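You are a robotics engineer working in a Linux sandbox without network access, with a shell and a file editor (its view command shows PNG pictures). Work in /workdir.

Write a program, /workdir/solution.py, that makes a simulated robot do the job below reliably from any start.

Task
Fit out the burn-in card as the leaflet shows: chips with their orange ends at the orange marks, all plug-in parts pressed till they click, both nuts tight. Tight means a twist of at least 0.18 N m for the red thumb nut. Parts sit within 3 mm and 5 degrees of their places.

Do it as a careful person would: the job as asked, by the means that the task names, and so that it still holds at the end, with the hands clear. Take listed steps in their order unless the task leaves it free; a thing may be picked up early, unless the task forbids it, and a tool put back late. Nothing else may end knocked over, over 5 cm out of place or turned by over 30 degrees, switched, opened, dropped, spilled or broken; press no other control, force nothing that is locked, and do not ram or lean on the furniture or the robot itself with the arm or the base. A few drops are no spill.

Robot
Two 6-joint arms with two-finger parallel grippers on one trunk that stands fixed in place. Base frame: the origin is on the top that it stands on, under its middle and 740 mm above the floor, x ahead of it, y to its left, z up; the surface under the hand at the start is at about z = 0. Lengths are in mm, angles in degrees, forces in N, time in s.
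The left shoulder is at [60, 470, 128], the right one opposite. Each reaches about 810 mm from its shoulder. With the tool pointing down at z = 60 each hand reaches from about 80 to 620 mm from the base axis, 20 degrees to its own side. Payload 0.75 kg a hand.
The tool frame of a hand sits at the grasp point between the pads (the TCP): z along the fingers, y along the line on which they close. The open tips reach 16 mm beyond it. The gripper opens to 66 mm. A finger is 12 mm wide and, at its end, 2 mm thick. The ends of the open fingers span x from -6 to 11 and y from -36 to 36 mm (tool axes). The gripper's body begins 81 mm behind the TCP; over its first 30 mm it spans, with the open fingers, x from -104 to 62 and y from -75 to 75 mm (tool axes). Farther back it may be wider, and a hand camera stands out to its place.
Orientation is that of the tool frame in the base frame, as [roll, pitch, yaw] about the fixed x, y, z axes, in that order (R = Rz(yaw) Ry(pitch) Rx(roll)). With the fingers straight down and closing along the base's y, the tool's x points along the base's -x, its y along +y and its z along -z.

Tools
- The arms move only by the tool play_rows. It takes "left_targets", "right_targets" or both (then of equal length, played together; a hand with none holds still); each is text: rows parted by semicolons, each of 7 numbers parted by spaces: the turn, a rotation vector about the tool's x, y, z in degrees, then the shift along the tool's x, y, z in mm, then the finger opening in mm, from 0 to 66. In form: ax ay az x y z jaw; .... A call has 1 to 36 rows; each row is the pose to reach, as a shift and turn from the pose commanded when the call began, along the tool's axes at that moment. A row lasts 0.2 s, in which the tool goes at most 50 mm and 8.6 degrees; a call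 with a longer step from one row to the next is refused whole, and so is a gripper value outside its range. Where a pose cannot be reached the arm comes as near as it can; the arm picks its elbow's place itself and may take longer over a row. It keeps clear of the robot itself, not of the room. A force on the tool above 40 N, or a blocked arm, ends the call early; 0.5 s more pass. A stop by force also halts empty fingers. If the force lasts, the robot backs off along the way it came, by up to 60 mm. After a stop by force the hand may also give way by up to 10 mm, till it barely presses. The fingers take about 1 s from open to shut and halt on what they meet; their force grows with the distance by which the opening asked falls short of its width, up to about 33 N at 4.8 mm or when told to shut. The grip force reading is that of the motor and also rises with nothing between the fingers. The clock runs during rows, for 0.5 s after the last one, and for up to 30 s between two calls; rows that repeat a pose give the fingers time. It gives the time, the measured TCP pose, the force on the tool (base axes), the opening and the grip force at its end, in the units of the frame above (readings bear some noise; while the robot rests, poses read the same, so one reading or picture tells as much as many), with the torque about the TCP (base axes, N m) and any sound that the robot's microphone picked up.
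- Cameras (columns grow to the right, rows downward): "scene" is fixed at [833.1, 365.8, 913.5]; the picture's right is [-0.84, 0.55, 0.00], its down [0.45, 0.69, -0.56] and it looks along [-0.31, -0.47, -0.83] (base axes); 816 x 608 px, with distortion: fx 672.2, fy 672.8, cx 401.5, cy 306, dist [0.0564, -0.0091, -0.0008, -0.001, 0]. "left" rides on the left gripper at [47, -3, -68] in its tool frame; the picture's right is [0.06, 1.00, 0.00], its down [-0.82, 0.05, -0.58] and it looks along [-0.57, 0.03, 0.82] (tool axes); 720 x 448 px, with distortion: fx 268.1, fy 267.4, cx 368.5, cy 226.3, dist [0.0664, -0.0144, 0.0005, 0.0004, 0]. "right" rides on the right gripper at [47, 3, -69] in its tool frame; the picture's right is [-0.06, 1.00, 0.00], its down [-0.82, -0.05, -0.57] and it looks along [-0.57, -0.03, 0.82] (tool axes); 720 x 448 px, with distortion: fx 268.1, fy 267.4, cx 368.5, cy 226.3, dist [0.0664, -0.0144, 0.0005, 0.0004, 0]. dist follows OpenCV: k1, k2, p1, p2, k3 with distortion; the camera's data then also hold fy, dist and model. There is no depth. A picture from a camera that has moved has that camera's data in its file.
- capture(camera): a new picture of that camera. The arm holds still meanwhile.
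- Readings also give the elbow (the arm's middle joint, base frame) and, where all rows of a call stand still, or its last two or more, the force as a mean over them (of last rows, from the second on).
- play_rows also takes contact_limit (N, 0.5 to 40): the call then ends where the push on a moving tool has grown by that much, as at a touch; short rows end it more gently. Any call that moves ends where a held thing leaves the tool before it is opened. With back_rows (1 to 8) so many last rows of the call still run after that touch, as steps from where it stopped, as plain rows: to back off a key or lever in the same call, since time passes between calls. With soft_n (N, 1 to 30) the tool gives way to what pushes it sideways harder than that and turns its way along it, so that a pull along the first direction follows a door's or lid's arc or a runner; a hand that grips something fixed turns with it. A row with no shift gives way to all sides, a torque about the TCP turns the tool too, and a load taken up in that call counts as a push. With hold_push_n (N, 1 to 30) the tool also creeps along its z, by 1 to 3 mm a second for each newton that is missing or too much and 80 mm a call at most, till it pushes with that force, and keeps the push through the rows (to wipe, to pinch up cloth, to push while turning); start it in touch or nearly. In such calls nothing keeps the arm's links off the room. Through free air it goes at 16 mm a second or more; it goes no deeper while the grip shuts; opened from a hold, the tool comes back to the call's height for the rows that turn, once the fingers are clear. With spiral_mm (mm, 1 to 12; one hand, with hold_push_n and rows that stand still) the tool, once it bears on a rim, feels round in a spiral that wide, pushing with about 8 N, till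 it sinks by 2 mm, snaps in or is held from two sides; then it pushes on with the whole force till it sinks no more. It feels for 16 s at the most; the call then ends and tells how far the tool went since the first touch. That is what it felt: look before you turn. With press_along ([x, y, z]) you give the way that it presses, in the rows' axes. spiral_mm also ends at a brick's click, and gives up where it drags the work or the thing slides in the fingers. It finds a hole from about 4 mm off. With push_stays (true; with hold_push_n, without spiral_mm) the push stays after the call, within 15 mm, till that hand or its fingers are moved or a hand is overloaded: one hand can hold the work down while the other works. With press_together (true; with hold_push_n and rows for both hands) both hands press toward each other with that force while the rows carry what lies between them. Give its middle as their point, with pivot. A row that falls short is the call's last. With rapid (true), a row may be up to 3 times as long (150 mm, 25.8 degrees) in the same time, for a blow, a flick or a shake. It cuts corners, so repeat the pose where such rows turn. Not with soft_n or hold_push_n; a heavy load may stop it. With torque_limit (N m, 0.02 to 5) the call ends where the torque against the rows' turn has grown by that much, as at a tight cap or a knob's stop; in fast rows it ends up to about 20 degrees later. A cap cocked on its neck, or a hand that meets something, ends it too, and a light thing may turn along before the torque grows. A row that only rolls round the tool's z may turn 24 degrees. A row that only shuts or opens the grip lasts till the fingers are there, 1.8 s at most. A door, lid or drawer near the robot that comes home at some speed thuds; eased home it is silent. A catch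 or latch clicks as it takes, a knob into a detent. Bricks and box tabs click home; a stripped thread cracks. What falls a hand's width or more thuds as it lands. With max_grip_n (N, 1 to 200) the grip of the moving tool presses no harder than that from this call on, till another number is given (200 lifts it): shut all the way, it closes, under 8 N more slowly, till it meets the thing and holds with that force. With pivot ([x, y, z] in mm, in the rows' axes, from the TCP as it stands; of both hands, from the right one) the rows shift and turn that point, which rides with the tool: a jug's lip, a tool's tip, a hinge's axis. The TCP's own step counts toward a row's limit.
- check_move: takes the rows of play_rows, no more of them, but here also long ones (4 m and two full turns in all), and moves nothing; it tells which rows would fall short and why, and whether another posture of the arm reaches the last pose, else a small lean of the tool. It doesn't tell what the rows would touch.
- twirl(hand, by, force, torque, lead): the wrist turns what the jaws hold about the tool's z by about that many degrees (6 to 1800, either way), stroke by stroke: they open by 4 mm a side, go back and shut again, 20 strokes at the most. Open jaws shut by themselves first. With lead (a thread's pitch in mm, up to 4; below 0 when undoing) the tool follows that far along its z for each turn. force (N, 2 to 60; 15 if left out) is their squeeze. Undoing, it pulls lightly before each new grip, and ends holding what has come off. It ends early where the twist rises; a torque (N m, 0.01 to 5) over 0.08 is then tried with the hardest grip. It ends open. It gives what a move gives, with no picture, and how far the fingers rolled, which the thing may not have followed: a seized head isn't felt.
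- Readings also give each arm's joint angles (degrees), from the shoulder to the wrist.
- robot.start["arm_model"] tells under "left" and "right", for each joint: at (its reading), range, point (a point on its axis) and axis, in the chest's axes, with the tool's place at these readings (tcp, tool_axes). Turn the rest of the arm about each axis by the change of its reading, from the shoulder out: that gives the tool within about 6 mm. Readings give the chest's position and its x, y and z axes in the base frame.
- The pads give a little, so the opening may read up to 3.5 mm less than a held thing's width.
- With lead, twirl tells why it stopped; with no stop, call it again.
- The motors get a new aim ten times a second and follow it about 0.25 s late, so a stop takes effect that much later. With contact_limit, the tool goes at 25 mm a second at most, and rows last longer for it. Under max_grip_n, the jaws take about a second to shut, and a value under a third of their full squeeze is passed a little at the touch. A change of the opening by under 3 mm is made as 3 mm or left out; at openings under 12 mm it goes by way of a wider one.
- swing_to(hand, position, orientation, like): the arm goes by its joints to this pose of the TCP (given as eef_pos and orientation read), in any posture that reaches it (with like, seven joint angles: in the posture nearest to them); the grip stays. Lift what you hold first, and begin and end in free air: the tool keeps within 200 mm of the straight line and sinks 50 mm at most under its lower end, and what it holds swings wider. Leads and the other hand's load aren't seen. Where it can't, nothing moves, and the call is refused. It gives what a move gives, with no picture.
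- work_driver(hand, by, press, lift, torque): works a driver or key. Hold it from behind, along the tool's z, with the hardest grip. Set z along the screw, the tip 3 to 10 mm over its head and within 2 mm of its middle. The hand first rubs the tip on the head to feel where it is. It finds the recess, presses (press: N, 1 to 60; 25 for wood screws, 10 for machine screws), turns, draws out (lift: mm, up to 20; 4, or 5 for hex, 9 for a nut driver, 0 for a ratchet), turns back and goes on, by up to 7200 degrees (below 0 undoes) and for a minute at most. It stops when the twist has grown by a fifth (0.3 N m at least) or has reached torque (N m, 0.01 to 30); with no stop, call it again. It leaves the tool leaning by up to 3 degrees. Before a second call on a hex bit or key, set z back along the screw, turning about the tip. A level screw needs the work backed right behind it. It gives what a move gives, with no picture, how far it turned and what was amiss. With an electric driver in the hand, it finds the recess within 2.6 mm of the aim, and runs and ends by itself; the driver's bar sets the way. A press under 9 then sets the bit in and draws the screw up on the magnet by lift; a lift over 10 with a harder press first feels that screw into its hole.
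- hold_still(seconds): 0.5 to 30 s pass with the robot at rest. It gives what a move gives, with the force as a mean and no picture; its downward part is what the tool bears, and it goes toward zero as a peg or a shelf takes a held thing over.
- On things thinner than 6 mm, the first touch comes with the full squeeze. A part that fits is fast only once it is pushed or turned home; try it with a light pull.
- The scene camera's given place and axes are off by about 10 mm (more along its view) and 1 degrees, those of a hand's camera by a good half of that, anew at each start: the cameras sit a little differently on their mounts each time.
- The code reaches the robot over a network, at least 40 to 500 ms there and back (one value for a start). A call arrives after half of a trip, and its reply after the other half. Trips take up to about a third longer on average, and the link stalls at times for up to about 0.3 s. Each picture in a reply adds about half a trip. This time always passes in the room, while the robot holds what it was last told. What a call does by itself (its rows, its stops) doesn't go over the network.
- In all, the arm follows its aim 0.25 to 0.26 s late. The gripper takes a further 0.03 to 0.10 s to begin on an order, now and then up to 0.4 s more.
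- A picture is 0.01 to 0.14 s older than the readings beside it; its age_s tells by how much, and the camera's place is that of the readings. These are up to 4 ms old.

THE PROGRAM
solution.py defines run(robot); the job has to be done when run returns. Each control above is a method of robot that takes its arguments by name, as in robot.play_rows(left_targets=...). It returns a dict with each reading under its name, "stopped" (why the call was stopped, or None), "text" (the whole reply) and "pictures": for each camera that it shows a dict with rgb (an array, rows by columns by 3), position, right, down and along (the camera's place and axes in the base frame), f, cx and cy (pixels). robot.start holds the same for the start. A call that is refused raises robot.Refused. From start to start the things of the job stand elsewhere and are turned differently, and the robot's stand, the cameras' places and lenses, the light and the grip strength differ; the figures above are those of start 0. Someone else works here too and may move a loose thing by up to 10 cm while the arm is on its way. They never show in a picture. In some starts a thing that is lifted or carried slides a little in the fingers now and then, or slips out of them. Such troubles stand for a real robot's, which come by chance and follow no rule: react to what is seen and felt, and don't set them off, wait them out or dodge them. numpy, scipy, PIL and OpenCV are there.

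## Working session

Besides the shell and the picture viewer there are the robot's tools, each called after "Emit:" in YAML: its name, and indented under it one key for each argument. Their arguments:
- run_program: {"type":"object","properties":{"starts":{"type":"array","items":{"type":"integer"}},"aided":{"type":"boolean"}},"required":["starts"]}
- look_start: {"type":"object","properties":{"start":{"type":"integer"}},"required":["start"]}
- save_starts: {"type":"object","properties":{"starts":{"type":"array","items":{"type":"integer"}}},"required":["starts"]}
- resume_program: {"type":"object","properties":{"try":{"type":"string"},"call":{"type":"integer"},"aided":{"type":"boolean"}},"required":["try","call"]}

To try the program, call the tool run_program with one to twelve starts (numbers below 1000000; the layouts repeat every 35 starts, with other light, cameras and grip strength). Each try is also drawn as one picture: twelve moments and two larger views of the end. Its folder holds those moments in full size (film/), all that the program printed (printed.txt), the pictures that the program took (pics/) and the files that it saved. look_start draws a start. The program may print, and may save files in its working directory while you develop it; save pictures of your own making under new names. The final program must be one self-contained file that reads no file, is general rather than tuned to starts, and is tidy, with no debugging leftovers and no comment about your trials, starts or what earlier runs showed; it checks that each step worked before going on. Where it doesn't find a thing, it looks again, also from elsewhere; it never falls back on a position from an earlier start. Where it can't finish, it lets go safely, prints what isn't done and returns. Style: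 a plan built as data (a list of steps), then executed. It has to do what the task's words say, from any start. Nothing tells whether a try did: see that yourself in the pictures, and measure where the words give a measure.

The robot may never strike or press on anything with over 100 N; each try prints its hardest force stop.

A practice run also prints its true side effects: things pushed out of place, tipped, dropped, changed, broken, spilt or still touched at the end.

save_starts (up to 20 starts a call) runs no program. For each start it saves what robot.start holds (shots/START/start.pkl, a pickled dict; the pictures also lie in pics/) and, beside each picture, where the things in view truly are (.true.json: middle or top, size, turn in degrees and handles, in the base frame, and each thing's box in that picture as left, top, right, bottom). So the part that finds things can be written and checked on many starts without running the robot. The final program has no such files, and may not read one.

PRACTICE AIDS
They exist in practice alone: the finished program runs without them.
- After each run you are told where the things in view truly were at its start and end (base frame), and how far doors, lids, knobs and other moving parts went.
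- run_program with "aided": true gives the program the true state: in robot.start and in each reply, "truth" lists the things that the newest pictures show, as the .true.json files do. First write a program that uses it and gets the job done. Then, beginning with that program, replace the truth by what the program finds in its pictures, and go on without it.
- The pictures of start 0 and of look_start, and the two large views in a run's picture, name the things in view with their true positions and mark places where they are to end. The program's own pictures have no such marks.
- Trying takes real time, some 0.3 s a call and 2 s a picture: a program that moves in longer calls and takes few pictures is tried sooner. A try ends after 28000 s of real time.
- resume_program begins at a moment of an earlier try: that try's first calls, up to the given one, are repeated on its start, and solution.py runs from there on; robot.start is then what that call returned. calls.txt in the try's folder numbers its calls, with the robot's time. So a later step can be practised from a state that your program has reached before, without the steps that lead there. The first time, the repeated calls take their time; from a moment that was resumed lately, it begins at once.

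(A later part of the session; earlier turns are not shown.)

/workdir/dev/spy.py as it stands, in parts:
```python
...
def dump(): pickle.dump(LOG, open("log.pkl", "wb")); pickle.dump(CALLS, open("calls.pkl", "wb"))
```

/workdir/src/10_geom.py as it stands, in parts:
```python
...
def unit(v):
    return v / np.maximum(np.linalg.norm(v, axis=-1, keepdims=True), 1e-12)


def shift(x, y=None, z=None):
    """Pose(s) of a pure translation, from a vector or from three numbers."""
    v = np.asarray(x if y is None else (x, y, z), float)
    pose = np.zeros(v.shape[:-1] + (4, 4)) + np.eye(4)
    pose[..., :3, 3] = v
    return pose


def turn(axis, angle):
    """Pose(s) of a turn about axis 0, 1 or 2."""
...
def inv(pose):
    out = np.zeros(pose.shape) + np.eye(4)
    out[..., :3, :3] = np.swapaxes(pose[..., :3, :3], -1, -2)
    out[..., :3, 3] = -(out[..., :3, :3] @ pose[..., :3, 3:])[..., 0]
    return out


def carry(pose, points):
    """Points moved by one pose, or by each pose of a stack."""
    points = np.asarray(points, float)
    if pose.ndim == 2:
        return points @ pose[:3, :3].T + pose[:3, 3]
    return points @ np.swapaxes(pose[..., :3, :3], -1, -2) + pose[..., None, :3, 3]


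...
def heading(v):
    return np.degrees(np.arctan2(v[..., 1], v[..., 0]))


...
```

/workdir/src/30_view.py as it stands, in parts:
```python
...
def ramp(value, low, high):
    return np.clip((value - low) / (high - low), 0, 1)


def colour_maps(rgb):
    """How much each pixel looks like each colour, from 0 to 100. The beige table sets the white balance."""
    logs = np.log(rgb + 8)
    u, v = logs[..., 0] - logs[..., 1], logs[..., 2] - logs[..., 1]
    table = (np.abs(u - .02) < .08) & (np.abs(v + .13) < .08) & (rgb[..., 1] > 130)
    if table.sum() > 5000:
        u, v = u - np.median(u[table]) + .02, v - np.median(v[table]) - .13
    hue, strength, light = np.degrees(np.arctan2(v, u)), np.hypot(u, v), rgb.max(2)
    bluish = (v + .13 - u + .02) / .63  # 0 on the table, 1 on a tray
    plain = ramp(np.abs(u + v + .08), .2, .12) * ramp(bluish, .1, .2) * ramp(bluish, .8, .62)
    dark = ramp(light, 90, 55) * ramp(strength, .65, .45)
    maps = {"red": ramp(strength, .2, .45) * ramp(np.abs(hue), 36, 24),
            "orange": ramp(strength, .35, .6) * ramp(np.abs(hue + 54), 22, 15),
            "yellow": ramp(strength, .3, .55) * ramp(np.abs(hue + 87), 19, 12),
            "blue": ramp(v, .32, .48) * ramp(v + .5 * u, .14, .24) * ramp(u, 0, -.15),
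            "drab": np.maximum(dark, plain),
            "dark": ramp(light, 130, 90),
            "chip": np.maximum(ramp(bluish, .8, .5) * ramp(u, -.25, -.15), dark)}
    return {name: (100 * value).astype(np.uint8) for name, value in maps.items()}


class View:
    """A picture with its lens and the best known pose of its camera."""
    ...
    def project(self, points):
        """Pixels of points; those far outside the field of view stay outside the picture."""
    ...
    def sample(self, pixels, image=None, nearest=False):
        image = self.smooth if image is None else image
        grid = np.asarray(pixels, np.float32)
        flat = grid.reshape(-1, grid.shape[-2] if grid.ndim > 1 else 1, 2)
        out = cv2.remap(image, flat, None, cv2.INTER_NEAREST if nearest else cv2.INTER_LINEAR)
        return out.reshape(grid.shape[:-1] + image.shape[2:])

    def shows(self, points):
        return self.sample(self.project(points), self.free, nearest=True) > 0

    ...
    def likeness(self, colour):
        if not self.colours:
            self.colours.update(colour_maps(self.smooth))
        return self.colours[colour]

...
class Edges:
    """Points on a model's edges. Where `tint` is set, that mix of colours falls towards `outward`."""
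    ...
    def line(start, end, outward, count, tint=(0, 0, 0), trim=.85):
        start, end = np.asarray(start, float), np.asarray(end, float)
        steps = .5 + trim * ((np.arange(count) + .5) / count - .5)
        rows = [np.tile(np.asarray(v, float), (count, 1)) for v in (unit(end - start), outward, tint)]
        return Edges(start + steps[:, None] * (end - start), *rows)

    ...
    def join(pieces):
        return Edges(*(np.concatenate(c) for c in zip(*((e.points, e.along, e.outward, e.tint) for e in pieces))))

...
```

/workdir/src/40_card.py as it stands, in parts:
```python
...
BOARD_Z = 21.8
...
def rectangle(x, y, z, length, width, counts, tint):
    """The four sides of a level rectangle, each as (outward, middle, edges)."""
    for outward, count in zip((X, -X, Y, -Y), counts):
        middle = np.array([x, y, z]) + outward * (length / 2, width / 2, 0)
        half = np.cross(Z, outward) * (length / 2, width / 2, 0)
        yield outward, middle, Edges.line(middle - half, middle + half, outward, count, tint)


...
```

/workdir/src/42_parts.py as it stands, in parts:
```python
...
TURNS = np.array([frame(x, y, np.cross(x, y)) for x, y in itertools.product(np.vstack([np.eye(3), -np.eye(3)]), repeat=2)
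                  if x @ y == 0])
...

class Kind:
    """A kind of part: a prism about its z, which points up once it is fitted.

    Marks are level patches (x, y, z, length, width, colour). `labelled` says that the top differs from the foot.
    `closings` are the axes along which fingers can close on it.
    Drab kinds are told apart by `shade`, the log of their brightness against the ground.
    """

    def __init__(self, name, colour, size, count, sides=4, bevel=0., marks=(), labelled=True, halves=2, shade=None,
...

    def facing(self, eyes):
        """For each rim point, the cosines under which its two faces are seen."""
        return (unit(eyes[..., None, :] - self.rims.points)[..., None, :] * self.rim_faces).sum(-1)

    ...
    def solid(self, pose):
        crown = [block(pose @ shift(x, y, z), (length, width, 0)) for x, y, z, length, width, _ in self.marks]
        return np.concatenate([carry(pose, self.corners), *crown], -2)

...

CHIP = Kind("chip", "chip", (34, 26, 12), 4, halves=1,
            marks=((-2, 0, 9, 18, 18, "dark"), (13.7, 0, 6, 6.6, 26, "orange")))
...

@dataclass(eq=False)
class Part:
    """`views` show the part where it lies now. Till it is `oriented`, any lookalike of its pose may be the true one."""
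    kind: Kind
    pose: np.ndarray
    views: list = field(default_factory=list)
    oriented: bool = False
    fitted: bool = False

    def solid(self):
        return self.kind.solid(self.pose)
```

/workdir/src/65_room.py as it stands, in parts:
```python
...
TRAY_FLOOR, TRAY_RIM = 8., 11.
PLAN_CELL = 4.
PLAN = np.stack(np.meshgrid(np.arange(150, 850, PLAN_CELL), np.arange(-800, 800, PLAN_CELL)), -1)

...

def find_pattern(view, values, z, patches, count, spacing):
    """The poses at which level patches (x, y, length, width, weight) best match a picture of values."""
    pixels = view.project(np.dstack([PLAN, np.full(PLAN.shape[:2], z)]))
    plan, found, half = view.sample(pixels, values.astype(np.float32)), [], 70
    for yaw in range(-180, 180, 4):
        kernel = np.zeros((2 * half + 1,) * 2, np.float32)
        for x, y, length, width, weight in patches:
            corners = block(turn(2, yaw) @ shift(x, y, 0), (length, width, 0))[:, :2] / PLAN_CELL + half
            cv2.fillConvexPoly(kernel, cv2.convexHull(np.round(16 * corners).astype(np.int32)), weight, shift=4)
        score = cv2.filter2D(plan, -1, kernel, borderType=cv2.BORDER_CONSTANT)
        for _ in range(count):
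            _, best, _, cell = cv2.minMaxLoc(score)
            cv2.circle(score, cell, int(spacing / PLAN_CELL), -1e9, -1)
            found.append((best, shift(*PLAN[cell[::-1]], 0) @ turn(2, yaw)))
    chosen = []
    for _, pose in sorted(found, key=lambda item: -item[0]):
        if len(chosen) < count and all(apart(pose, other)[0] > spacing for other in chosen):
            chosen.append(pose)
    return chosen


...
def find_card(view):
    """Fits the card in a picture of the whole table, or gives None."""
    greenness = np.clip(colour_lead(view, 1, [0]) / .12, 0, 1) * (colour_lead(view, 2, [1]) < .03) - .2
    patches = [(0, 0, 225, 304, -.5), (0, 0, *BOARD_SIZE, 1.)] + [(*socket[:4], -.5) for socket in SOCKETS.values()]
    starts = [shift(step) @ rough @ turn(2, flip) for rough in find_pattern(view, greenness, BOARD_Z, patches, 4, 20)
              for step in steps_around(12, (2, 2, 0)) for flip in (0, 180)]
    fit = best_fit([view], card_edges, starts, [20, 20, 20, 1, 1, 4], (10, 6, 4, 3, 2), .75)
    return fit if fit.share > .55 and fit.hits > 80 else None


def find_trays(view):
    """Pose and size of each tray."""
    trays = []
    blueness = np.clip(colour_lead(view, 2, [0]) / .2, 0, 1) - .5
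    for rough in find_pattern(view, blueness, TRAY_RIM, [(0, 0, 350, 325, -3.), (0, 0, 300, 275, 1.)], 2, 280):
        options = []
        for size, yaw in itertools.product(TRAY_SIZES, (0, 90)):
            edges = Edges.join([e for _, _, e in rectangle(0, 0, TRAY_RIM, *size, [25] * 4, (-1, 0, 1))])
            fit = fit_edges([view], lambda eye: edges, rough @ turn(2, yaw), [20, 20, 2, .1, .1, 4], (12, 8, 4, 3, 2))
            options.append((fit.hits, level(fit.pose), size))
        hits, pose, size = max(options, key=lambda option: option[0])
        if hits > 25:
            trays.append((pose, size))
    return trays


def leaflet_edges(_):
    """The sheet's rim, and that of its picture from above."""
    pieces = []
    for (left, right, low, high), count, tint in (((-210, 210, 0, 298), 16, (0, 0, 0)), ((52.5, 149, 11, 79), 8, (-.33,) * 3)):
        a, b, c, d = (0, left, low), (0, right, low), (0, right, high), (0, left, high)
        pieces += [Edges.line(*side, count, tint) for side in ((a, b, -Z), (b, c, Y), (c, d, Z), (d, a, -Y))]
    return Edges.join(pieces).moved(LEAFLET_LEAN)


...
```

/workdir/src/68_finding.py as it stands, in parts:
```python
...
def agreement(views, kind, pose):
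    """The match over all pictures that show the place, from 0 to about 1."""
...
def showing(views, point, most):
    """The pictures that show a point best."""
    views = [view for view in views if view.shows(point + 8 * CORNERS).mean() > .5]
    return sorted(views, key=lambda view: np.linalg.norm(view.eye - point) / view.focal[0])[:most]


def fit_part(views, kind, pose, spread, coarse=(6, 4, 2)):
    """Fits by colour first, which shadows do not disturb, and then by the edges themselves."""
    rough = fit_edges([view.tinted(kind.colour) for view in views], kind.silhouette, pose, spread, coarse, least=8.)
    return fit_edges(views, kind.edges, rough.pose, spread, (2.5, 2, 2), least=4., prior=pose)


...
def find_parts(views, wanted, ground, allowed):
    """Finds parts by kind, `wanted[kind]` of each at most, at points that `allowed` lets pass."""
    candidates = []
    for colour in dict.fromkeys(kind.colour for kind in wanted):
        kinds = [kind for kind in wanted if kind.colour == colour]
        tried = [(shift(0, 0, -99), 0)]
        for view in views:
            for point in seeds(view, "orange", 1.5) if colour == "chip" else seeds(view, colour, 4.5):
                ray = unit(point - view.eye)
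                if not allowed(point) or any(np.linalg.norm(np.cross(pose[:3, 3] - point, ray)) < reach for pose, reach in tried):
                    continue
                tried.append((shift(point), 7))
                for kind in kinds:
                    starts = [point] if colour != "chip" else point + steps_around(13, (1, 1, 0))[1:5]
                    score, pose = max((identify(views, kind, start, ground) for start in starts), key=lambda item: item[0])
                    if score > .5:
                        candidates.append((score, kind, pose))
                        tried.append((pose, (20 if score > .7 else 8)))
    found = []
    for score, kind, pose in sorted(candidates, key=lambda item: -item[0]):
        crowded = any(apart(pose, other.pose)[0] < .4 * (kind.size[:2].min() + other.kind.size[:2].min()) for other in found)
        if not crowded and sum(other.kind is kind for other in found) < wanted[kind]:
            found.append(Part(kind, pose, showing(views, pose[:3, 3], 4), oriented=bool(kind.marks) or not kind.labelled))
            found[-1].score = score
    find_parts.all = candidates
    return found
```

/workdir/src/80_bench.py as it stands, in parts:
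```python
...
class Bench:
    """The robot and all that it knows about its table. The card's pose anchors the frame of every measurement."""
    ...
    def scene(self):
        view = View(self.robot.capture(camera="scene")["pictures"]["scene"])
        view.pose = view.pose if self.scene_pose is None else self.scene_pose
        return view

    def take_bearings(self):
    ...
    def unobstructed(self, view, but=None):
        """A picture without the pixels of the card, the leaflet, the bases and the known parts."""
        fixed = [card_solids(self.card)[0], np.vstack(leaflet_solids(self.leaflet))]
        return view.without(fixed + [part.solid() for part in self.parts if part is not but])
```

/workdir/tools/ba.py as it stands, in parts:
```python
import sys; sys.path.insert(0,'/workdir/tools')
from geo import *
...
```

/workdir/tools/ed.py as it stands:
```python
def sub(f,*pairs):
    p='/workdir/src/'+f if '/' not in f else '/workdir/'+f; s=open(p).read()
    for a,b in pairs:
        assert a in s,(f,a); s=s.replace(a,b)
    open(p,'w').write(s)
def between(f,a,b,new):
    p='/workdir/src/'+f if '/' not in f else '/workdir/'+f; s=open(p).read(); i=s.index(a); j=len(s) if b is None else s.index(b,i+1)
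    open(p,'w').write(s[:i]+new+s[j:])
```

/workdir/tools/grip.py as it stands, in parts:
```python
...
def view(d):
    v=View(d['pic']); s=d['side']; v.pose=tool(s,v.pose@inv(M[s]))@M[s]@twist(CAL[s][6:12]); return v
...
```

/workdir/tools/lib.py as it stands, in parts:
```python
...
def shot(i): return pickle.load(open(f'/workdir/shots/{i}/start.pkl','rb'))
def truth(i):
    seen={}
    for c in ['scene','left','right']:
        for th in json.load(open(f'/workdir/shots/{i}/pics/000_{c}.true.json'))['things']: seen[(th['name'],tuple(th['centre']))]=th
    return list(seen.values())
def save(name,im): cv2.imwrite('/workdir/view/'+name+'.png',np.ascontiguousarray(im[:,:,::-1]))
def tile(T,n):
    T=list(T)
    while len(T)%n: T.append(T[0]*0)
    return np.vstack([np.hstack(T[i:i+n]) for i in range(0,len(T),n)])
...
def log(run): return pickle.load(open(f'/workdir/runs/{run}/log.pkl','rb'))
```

View /workdir/view/a.png

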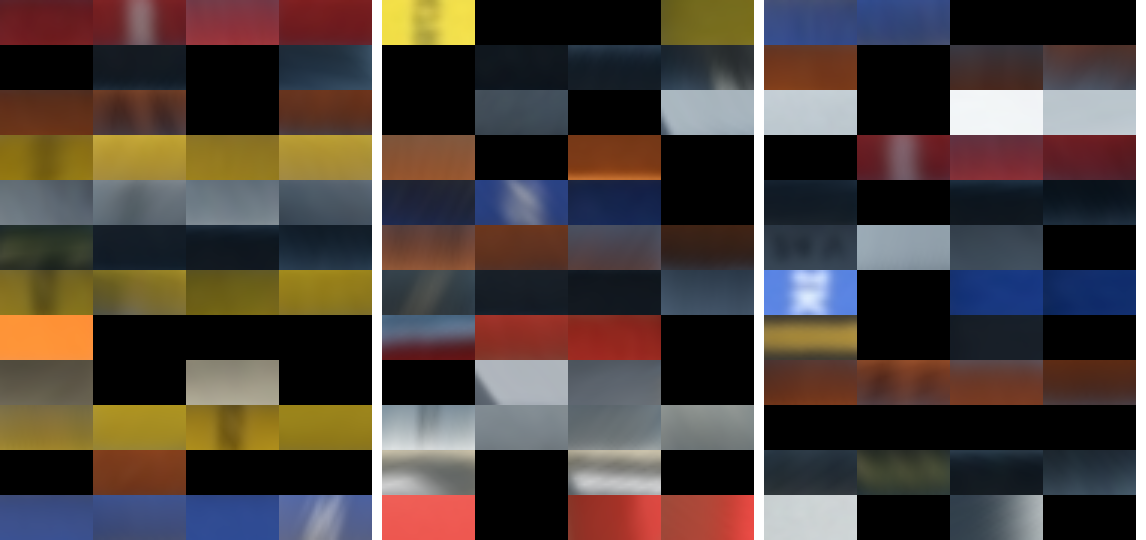

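```bash
cd /workdir && python - <<'EOF'
import sys; sys.path.insert(0,'/workdir/tools')
from ed import *
between('42_parts.py','class Kind:','    def facing(','''@dataclass(eq=False)
class Kind:
    """A kind of part: a prism about its z, which points up once it is fitted."""
    name: str
    colour: str
    size: tuple
    count: int
    sides: int = 4
    bevel: float = .35
    marks: tuple = ()  # level patches: x, y, z, length, width, colour
    label: tuple = None  # what tells the top from the other faces: length, width, and the colours that it adds
    shade: float = None  # tells drab kinds apart: the log of their brightness against the ground
    halves: int = 2  # in how many turns about z it fits its place
    flips: bool = False  # whether it also fits upside down
    closings: tuple = (0, 1, 2)  # the axes along which fingers can close on it

    def __post_init__(self):
        self.size = np.array(self.size, float)
        angles = np.arange(self.sides) * 360 / self.sides
        normals = carry(turn(2, angles), [X])[:, 0]
        ring = carry(turn(2, angles + 180 / self.sides), [X])[:, 0] / np.cos(np.pi / self.sides)
        tops, feet = ((ring + way * Z) * (self.size - self.bevel) / 2 for way in (1, -1))
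        self.corners = np.vstack([tops, feet])
        lines = [line for k in range(self.sides) for line in (
            (tops[k - 1], tops[k], Z, normals[k]), (feet[k - 1], feet[k], -Z, normals[k]),
            (feet[k], tops[k], normals[k], normals[(k + 1) % self.sides]))]
        counts = [int(np.clip(np.linalg.norm(b - a) / 4.5, 2, 24)) for a, b, _, _ in lines]
        self.rims = Edges.join([Edges.line(a, b, m + n, count) for (a, b, m, n), count in zip(lines, counts)])
        self.rim_faces = np.repeat([line[2:] for line in lines], counts, 0)
        self.details = [edges for x, y, z, length, width, _ in self.marks
                        for _, _, edges in rectangle(x, y, z, length, width, [3] * 4, (0, 0, 0))]
        # Turns that leave the outline nearly as it is, and those after which the part fits its place just as well.
        self.lookalikes = TURNS[np.abs(np.abs(TURNS[:, :3, :3]) @ self.size - self.size).max(1) < 2.5]
        self.equals = turn(2, np.arange(self.halves) * 360 / self.halves)
        if self.flips:
            self.equals = np.vstack([self.equals, self.equals @ turn(0, 180)])

''')
between('42_parts.py','CHIP = Kind(','KINDS =','''DARK_INK, PALE_INK, GOLD = (-.33,) * 3, (.33,) * 3, (.5, .5, -1)
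CHIP = Kind("chip", "chip", (34, 26, 12), 4, bevel=0, halves=1,
            marks=((-2, 0, 9, 18, 18, "dark"), (13.7, 0, 6, 6.6, 26, "orange")))
SINK = Kind("heat sink", "drab", (44, 36, 28), 4, bevel=0, shade=-1.3)
BAR = Kind("clamp bar", "drab", (262, 20, 10), 1, bevel=0, shade=.15, flips=True, closings=(1,))
NUT = Kind("thumb nut", "red", (29, 29, 12), 2, sides=12, bevel=0, halves=12, flips=True, closings=(0,))
YELLOW_LOAD = Kind("yellow load module", "yellow", (28, 18, 28), 1, label=(5, 14, DARK_INK))
RED_LOAD = Kind("red load module", "red", (28, 18, 28), 1, label=(5, 14, PALE_INK))
WHITE_LOAD = Kind("white load module", "drab", (28, 18, 28), 1, label=(5, 14, DARK_INK), shade=.22)
BLUE_LOAD = Kind("blue load module", "blue", (28, 18, 28), 1, label=(5, 14, PALE_INK))
FUSE = Kind("fuse holder", "orange", (24, 13, 26), 2, label=(14, 5, DARK_INK))
RELAY = Kind("relay", "drab", (30, 22, 30), 1, label=(18, 7, DARK_INK), shade=-.12)
PLUG = Kind("shorting plug", "drab", (24, 13, 26), 2, label=(20, 5, GOLD), shade=-1.)
''')
between('42_parts.py','@dataclass(eq=False)\nclass Part:','    def solid(self):\n        return','''@dataclass(eq=False)
class Part:
    """A part that has been found. Till it is `oriented`, any lookalike of its pose may be the true one."""
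    kind: Kind
    pose: np.ndarray
    oriented: bool = False
    fitted: bool = False

''')
sub('68_finding.py',('''            found.append(Part(kind, pose, showing(views, pose[:3, 3], 4), oriented=bool(kind.marks) or not kind.labelled))
            found[-1].score = score
    find_parts.all = candidates
''','''            found.append(Part(kind, pose))
'''))
open('/workdir/src/68_finding.py','a').write('''

def find_bar(view, trays):
    """The rough pose of the clamp bar in a picture of the whole table."""
    values = (view.likeness("drab") / 100 - .3) * view.free
    patches = [(0, 0, 290, 46, -.7), (0, 0, *BAR.size[:2], 1.)]
    poses = [pose @ shift(0, 0, 21) for pose in find_pattern(view, values, 24, patches, 6, 15)]
    fits = [fit_part([view], BAR, pose, [8, 8, 2, .5, .5, 3]) for pose in poses]
    return max(fits, key=lambda fit: fit.hits * agreement([view], BAR, fit.pose)).pose


def label_contrast(view, kind, pose):
    """How sharply a picture shows the part's top (pixels a millimetre), and how much a label stands out on it."""
    length, width, ink = kind.label
    along, across = (X, Y) if length > width else (Y, X)
    strip = np.linspace(-.35, .35, 15)[:, None] * max(length, width) * along + kind.size[2] / 2 * Z
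    offsets = np.array([-1, 0, 1])[:, None] * (min(length, width) / 2 + 1.8) + (-.5, 0, .5) * np.array([[1], [2.5], [1]])
    points = carry(pose, strip + offsets[..., None, None] * across)
    sight = view.eye - points.mean((0, 1, 2))
    if not view.shows(points).all():
        return 0., 0.
    one_side, middle, other_side = np.log(view.sample(view.project(points)).mean((1, 2)) + 12) @ ink
    return unit(sight) @ pose[:3, 2] * view.focal[0] / np.linalg.norm(sight), middle - max(one_side, other_side)
''')
EOF
cat > tools/bar.py <<'EOF'
from lib import *
T=[]
for n in range(35):
    class R: start=shot(n)
    b=Bench(R); b.scene=lambda: View(R.start['pictures']['scene'])
    try: b.take_bearings()
    except Mishap as m: print(n,m); continue
    v=b.scene(); v.pose=b.scene_pose; tr=truth(n); c=[t for t in tr if 'card' in t['name']][0]['centre']; W=shift(c[0],c[1],0)@inv(b.card)
    t0=time.time(); P=find_bar(b.unobstructed(v),b.trays); p=W@P; t=[t for t in tr if 'bar' in t['name']]
    pickle.dump((b.card,b.leaflet,b.trays,b.scene_pose),open(f'/tmp/room{n}.pkl','wb'))
    print(n,c[:2],p[:3,3].round(),round(heading(p[:3,0])%180),*((t[0]['centre'],t[0]['yaw'],(p[:3,3]-t[0]['centre']).round()) if t else ()),'%.2f'%agreement([v],BAR,P))
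EOF
cd tools && python bar.py
```

```text
0 [475.0, -170.0] [381. 136.  21.] 90 [380.0, 140.0, 21.0] 90.0 [ 1. -4. -0.] 0.59
1 [475.0, -70.0] [407. 252.  19.] 87 [408.0, 256.0, 21.0] 87.0 [-1. -4. -2.] 0.60
2 [425.0, -20.0] [333. 312.  20.] 87 [334.0, 317.0, 21.0] 87.0 [-1. -5. -1.] 0.58
3 [475.0, -170.0] [380. 136.  20.] 90 [380.0, 140.0, 21.0] 90.0 [ 0. -4. -1.] 0.54
4 [475.0, -70.0] [381. 236.  21.] 90 [380.0, 240.0, 21.0] 90.0 [ 1. -4.  0.] 0.54
5 [475.0, -170.0] [374. 150.  18.] 91 [374.0, 153.0, 21.0] 91.0 [-0. -3. -3.] 0.91
6 [475.0, -120.0] [382. 226.  20.] 89 [392.0, 212.0, 21.0] 89.0 [-10.  14.  -1.] 0.75
7 [475.0, -120.0] [738. -82.  20.] 90 [380.0, 190.0, 21.0] 90.0 [ 358. -272.   -1.] 0.45
8 [425.0, -20.0] [330. 287.  19.] 89 [330.0, 290.0, 21.0] 90.0 [-0. -3. -2.] 0.59
9 [475.0, -120.0] [772.  63.  22.] 105 [360.0, 230.0, 21.0] 90.0 [ 412. -167.    1.] 0.59
10 [425.0, -20.0] [358. 289.  19.] 92 [359.0, 294.0, 21.0] 92.0 [-1. -5. -2.] 0.59
11 [475.0, -120.0] [401. 210.  21.] 89 [401.0, 211.0, 21.0] 89.0 [-0. -1. -0.] 0.75
12 [425.0, -20.0] [359. 298.  20.] 94 [358.0, 302.0, 21.0] 94.0 [ 1. -4. -1.] 0.64
13 [475.0, -70.0] [381. 238.  21.] 90 [380.0, 240.0, 21.0] 90.0 [ 1. -2.  0.] 0.75
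14 [475.0, -70.0] [393. 249.  22.] 90 [392.0, 250.0, 21.0] 90.0 [ 1. -1.  1.] 0.94
15 [475.0, -170.0] [406. 149.  23.] 96 [404.0, 152.0, 21.0] 95.0 [ 2. -3.  2.] 0.61
16 [475.0, -70.0] [383. 261.  20.] 86 [383.0, 264.0, 21.0] 87.0 [-0. -3. -1.] 0.62
17 [425.0, -20.0] [330. 287.  19.] 90 [330.0, 290.0, 21.0] 90.0 [-0. -3. -2.] 0.92
18 [475.0, -70.0] [372. 247.  20.] 91 [372.0, 250.0, 21.0] 91.0 [ 0. -3. -1.] 0.61
19 [425.0, -20.0] [321. 288.  20.] 92 [330.0, 290.0, 21.0] 90.0 [-9. -2. -1.] 0.63
20 [475.0, -170.0] [376. 196.  21.] 85 [376.0, 196.0, 21.0] 85.0 [ 0.  0. -0.] 0.79
21 [475.0, -120.0] [383. 201.  20.] 91 [383.0, 201.0, 21.0] 91.0 [-0.  0. -1.] 0.70
22 [425.0, -70.0] [330. 240.  20.] 90 [330.0, 240.0, 21.0] 90.0 [ 0. -0. -1.] 0.81
23 [475.0, -70.0] [406. 257.  20.] 89 [407.0, 257.0, 21.0] 88.0 [-1.  0. -1.] 0.92
24 [475.0, -120.0] [380. 185.  20.] 90 [380.0, 190.0, 21.0] 90.0 [ 0. -5. -1.] 0.55
25 [425.0, -20.0] [334. 302.  20.] 88 [335.0, 302.0, 21.0] 88.0 [-1. -0. -1.] 0.98
26 [475.0, -170.0] [364. 166.  21.] 93 [364.0, 166.0, 21.0] 93.0 [ 0. -0.  0.] 0.85
27 [475.0, -120.0] [370. 187.  20.] 91 [380.0, 190.0, 21.0] 90.0 [-10.  -3.  -1.] 0.77
28 [475.0, -70.0] [751. 161.  21.] 90 [402.0, 245.0, 21.0] 94.0 [349. -84.   0.] 0.59
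29 [475.0, -170.0] [409. 152.  22.] 90 [409.0, 155.0, 21.0] 89.0 [ 0. -3.  1.] 0.95
30 [475.0, -170.0] [ 725. -482.   21.] 90 [380.0, 150.0, 21.0] 90.0 [ 345. -632.   -0.] 0.41
31 [475.0, -170.0] [380. 169.  20.] 90 [380.0, 140.0, 21.0] 90.0 [-0. 29. -1.] 0.46
32 [475.0, -70.0] [ 436. -667.   22.] 0 [389.0, 282.0, 21.0] 84.0 [  47. -949.    1.] 0.71
33 [475.0, -120.0] [763.  77.  22.] 104 [380.0, 190.0, 21.0] 90.0 [ 383. -113.    1.] 0.62
34 [475.0, -170.0] [380. 136.  20.] 90 [380.0, 140.0, 21.0] 90.0 [ 0. -4. -1.] 0.56
```

```bash
cd /workdir && python - <<'EOF'
import sys; sys.path.insert(0,'/workdir/tools')
from ed import *
sub('30_view.py',('''            "dark": ramp''','''            "table": ramp(np.hypot(u - .02, v + .13), .11, .07) * ramp(light, 90, 120),
            "dark": ramp'''))
between('65_room.py','def find_pattern(','    for yaw in range(-180','''def from_above(view, values, z):
    """A picture of values as a plan of the table."""
    return view.sample(view.project(np.dstack([PLAN, np.full(PLAN.shape[:2], z)])), values.astype(np.float32))


def find_pattern(plan, patches, count, spacing):
    """The poses at which level patches (x, y, length, width, weight) best match a plan."""
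    found, half = [], 70
''')
sub('65_room.py',('''    starts = [shift(step) @ rough @ turn(2, flip) for rough in find_pattern(view, greenness, BOARD_Z, patches, 4, 20)
              for step in steps_around(12, (2, 2, 0)) for flip in (0, 180)]''','''    roughs = find_pattern(from_above(view, greenness, BOARD_Z), patches, 4, 20)
    starts = [shift(step) @ rough @ turn(2, flip) for rough in roughs for step in steps_around(12, (2, 2, 0)) for flip in (0, 180)]'''),
 ('find_pattern(view, blueness, TRAY_RIM, [','find_pattern(from_above(view, blueness, TRAY_RIM), ['),
 ('''def leaflet_edges(''','''def find_table(view, card):
    """The outline of the table top: that of the bare patches which lie around the card."""
    bare = cv2.morphologyEx((from_above(view, view.likeness("table"), 0) > 50).astype(np.uint8), cv2.MORPH_OPEN, np.ones((5, 5)))
    count, patches = cv2.connectedComponents(bare)
    near = np.linalg.norm(PLAN - card[:2, 3], axis=-1) < 330
    points = PLAN[np.isin(patches, [k for k in range(1, count) if (patches[near] == k).any()])]
    return cv2.convexHull(points.astype(np.float32))


def leaflet_edges('''),('np.arange(150, 850, PLAN_CELL)','np.arange(50, 850, PLAN_CELL)'))
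EOF
cat > tools/tab.py <<'EOF'
from lib import *
T=[]
for n in range(35):
    v=View(shot(n)['pictures']['scene']); card,leaf,trays,v.pose=pickle.load(open(f'/tmp/room{n}.pkl','rb'))
    tr=truth(n); c=[t for t in tr if 'card' in t['name']][0]['centre']; W=shift(c[0],c[1],0)@inv(card)
    h=find_table(v,card)[:,0]; H=carry(W,np.column_stack([h,0*h[:,0]]))
    im=from_above(v,v.rgb,0).astype(np.uint8); cv2.polylines(im,[((h-PLAN[0,0])/4).astype(np.int32)],True,(255,0,0),1); T.append(cv2.resize(im,None,fx=.75,fy=.75,interpolation=cv2.INTER_AREA))
    print(n,c[:2],H.min(0)[:2].round(),H.max(0)[:2].round(),end=' | ')
save('a',tile(T,9))
EOF
cd tools && python tab.py
```

```text
0 [475.0, -170.0] [  52. -696.] [700. 474.] | 1 [475.0, -70.0] [  75. -601.] [705. 597.] | 2 [425.0, -20.0] [  23. -544.] [658. 668.] | 3 [475.0, -170.0] [  51. -699.] [701. 475.] | 4 [475.0, -70.0] [  67. -597.] [704. 614.] | 5 [475.0, -170.0] [  46. -696.] [697. 513.] | 6 [475.0, -120.0] [  50. -650.] [710. 564.] | 7 [475.0, -120.0] [  64. -647.] [710. 564.] | 8 [425.0, -20.0] [  44. -546.] [652. 542.] | 9 [475.0, -120.0] [  47. -649.] [706. 568.] | 10 [425.0, -20.0] [  82. -545.] [654. 666.] | 11 [475.0, -120.0] [  43. -643.] [700. 565.] | 12 [425.0, -20.0] [  27. -545.] [651. 663.] | 13 [475.0, -70.0] [  38. -601.] [702. 615.] | 14 [475.0, -70.0] [  36. -600.] [699. 615.] | 15 [475.0, -170.0] [  68. -699.] [703. 515.] | 16 [475.0, -70.0] [  44. -598.] [704. 619.] | 17 [425.0, -20.0] [  47. -543.] [648. 663.] | 18 [475.0, -70.0] [  53. -598.] [703. 614.] | 19 [425.0, -20.0] [  41. -553.] [659. 665.] | 20 [475.0, -170.0] [  40. -695.] [701. 514.] | 21 [475.0, -120.0] [  65. -647.] [705. 563.] | 22 [425.0, -70.0] [  61. -597.] [651. 616.] | 23 [475.0, -70.0] [  70. -599.] [701. 615.] | 24 [475.0, -120.0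] [  42. -643.] [700. 562.] | 25 [425.0, -20.0] [  47. -544.] [648. 670.] | 26 [475.0, -170.0] [  63. -696.] [703. 517.] | 27 [475.0, -120.0] [  26. -654.] [712. 566.] | 28 [475.0, -70.0] [  30. -599.] [707. 599.] | 29 [475.0, -170.0] [  22. -695.] [698. 501.] | 30 [475.0, -170.0] [  72. -695.] [707. 517.] | 31 [475.0, -170.0] [  66. -696.] [701. 426.] | 32 [475.0, -70.0] [  43. -602.] [710. 585.] | 33 [475.0, -120.0] [  38. -650.] [706. 565.] | 34 [475.0, -170.0] [  30. -697.] [700. 454.] | 
```

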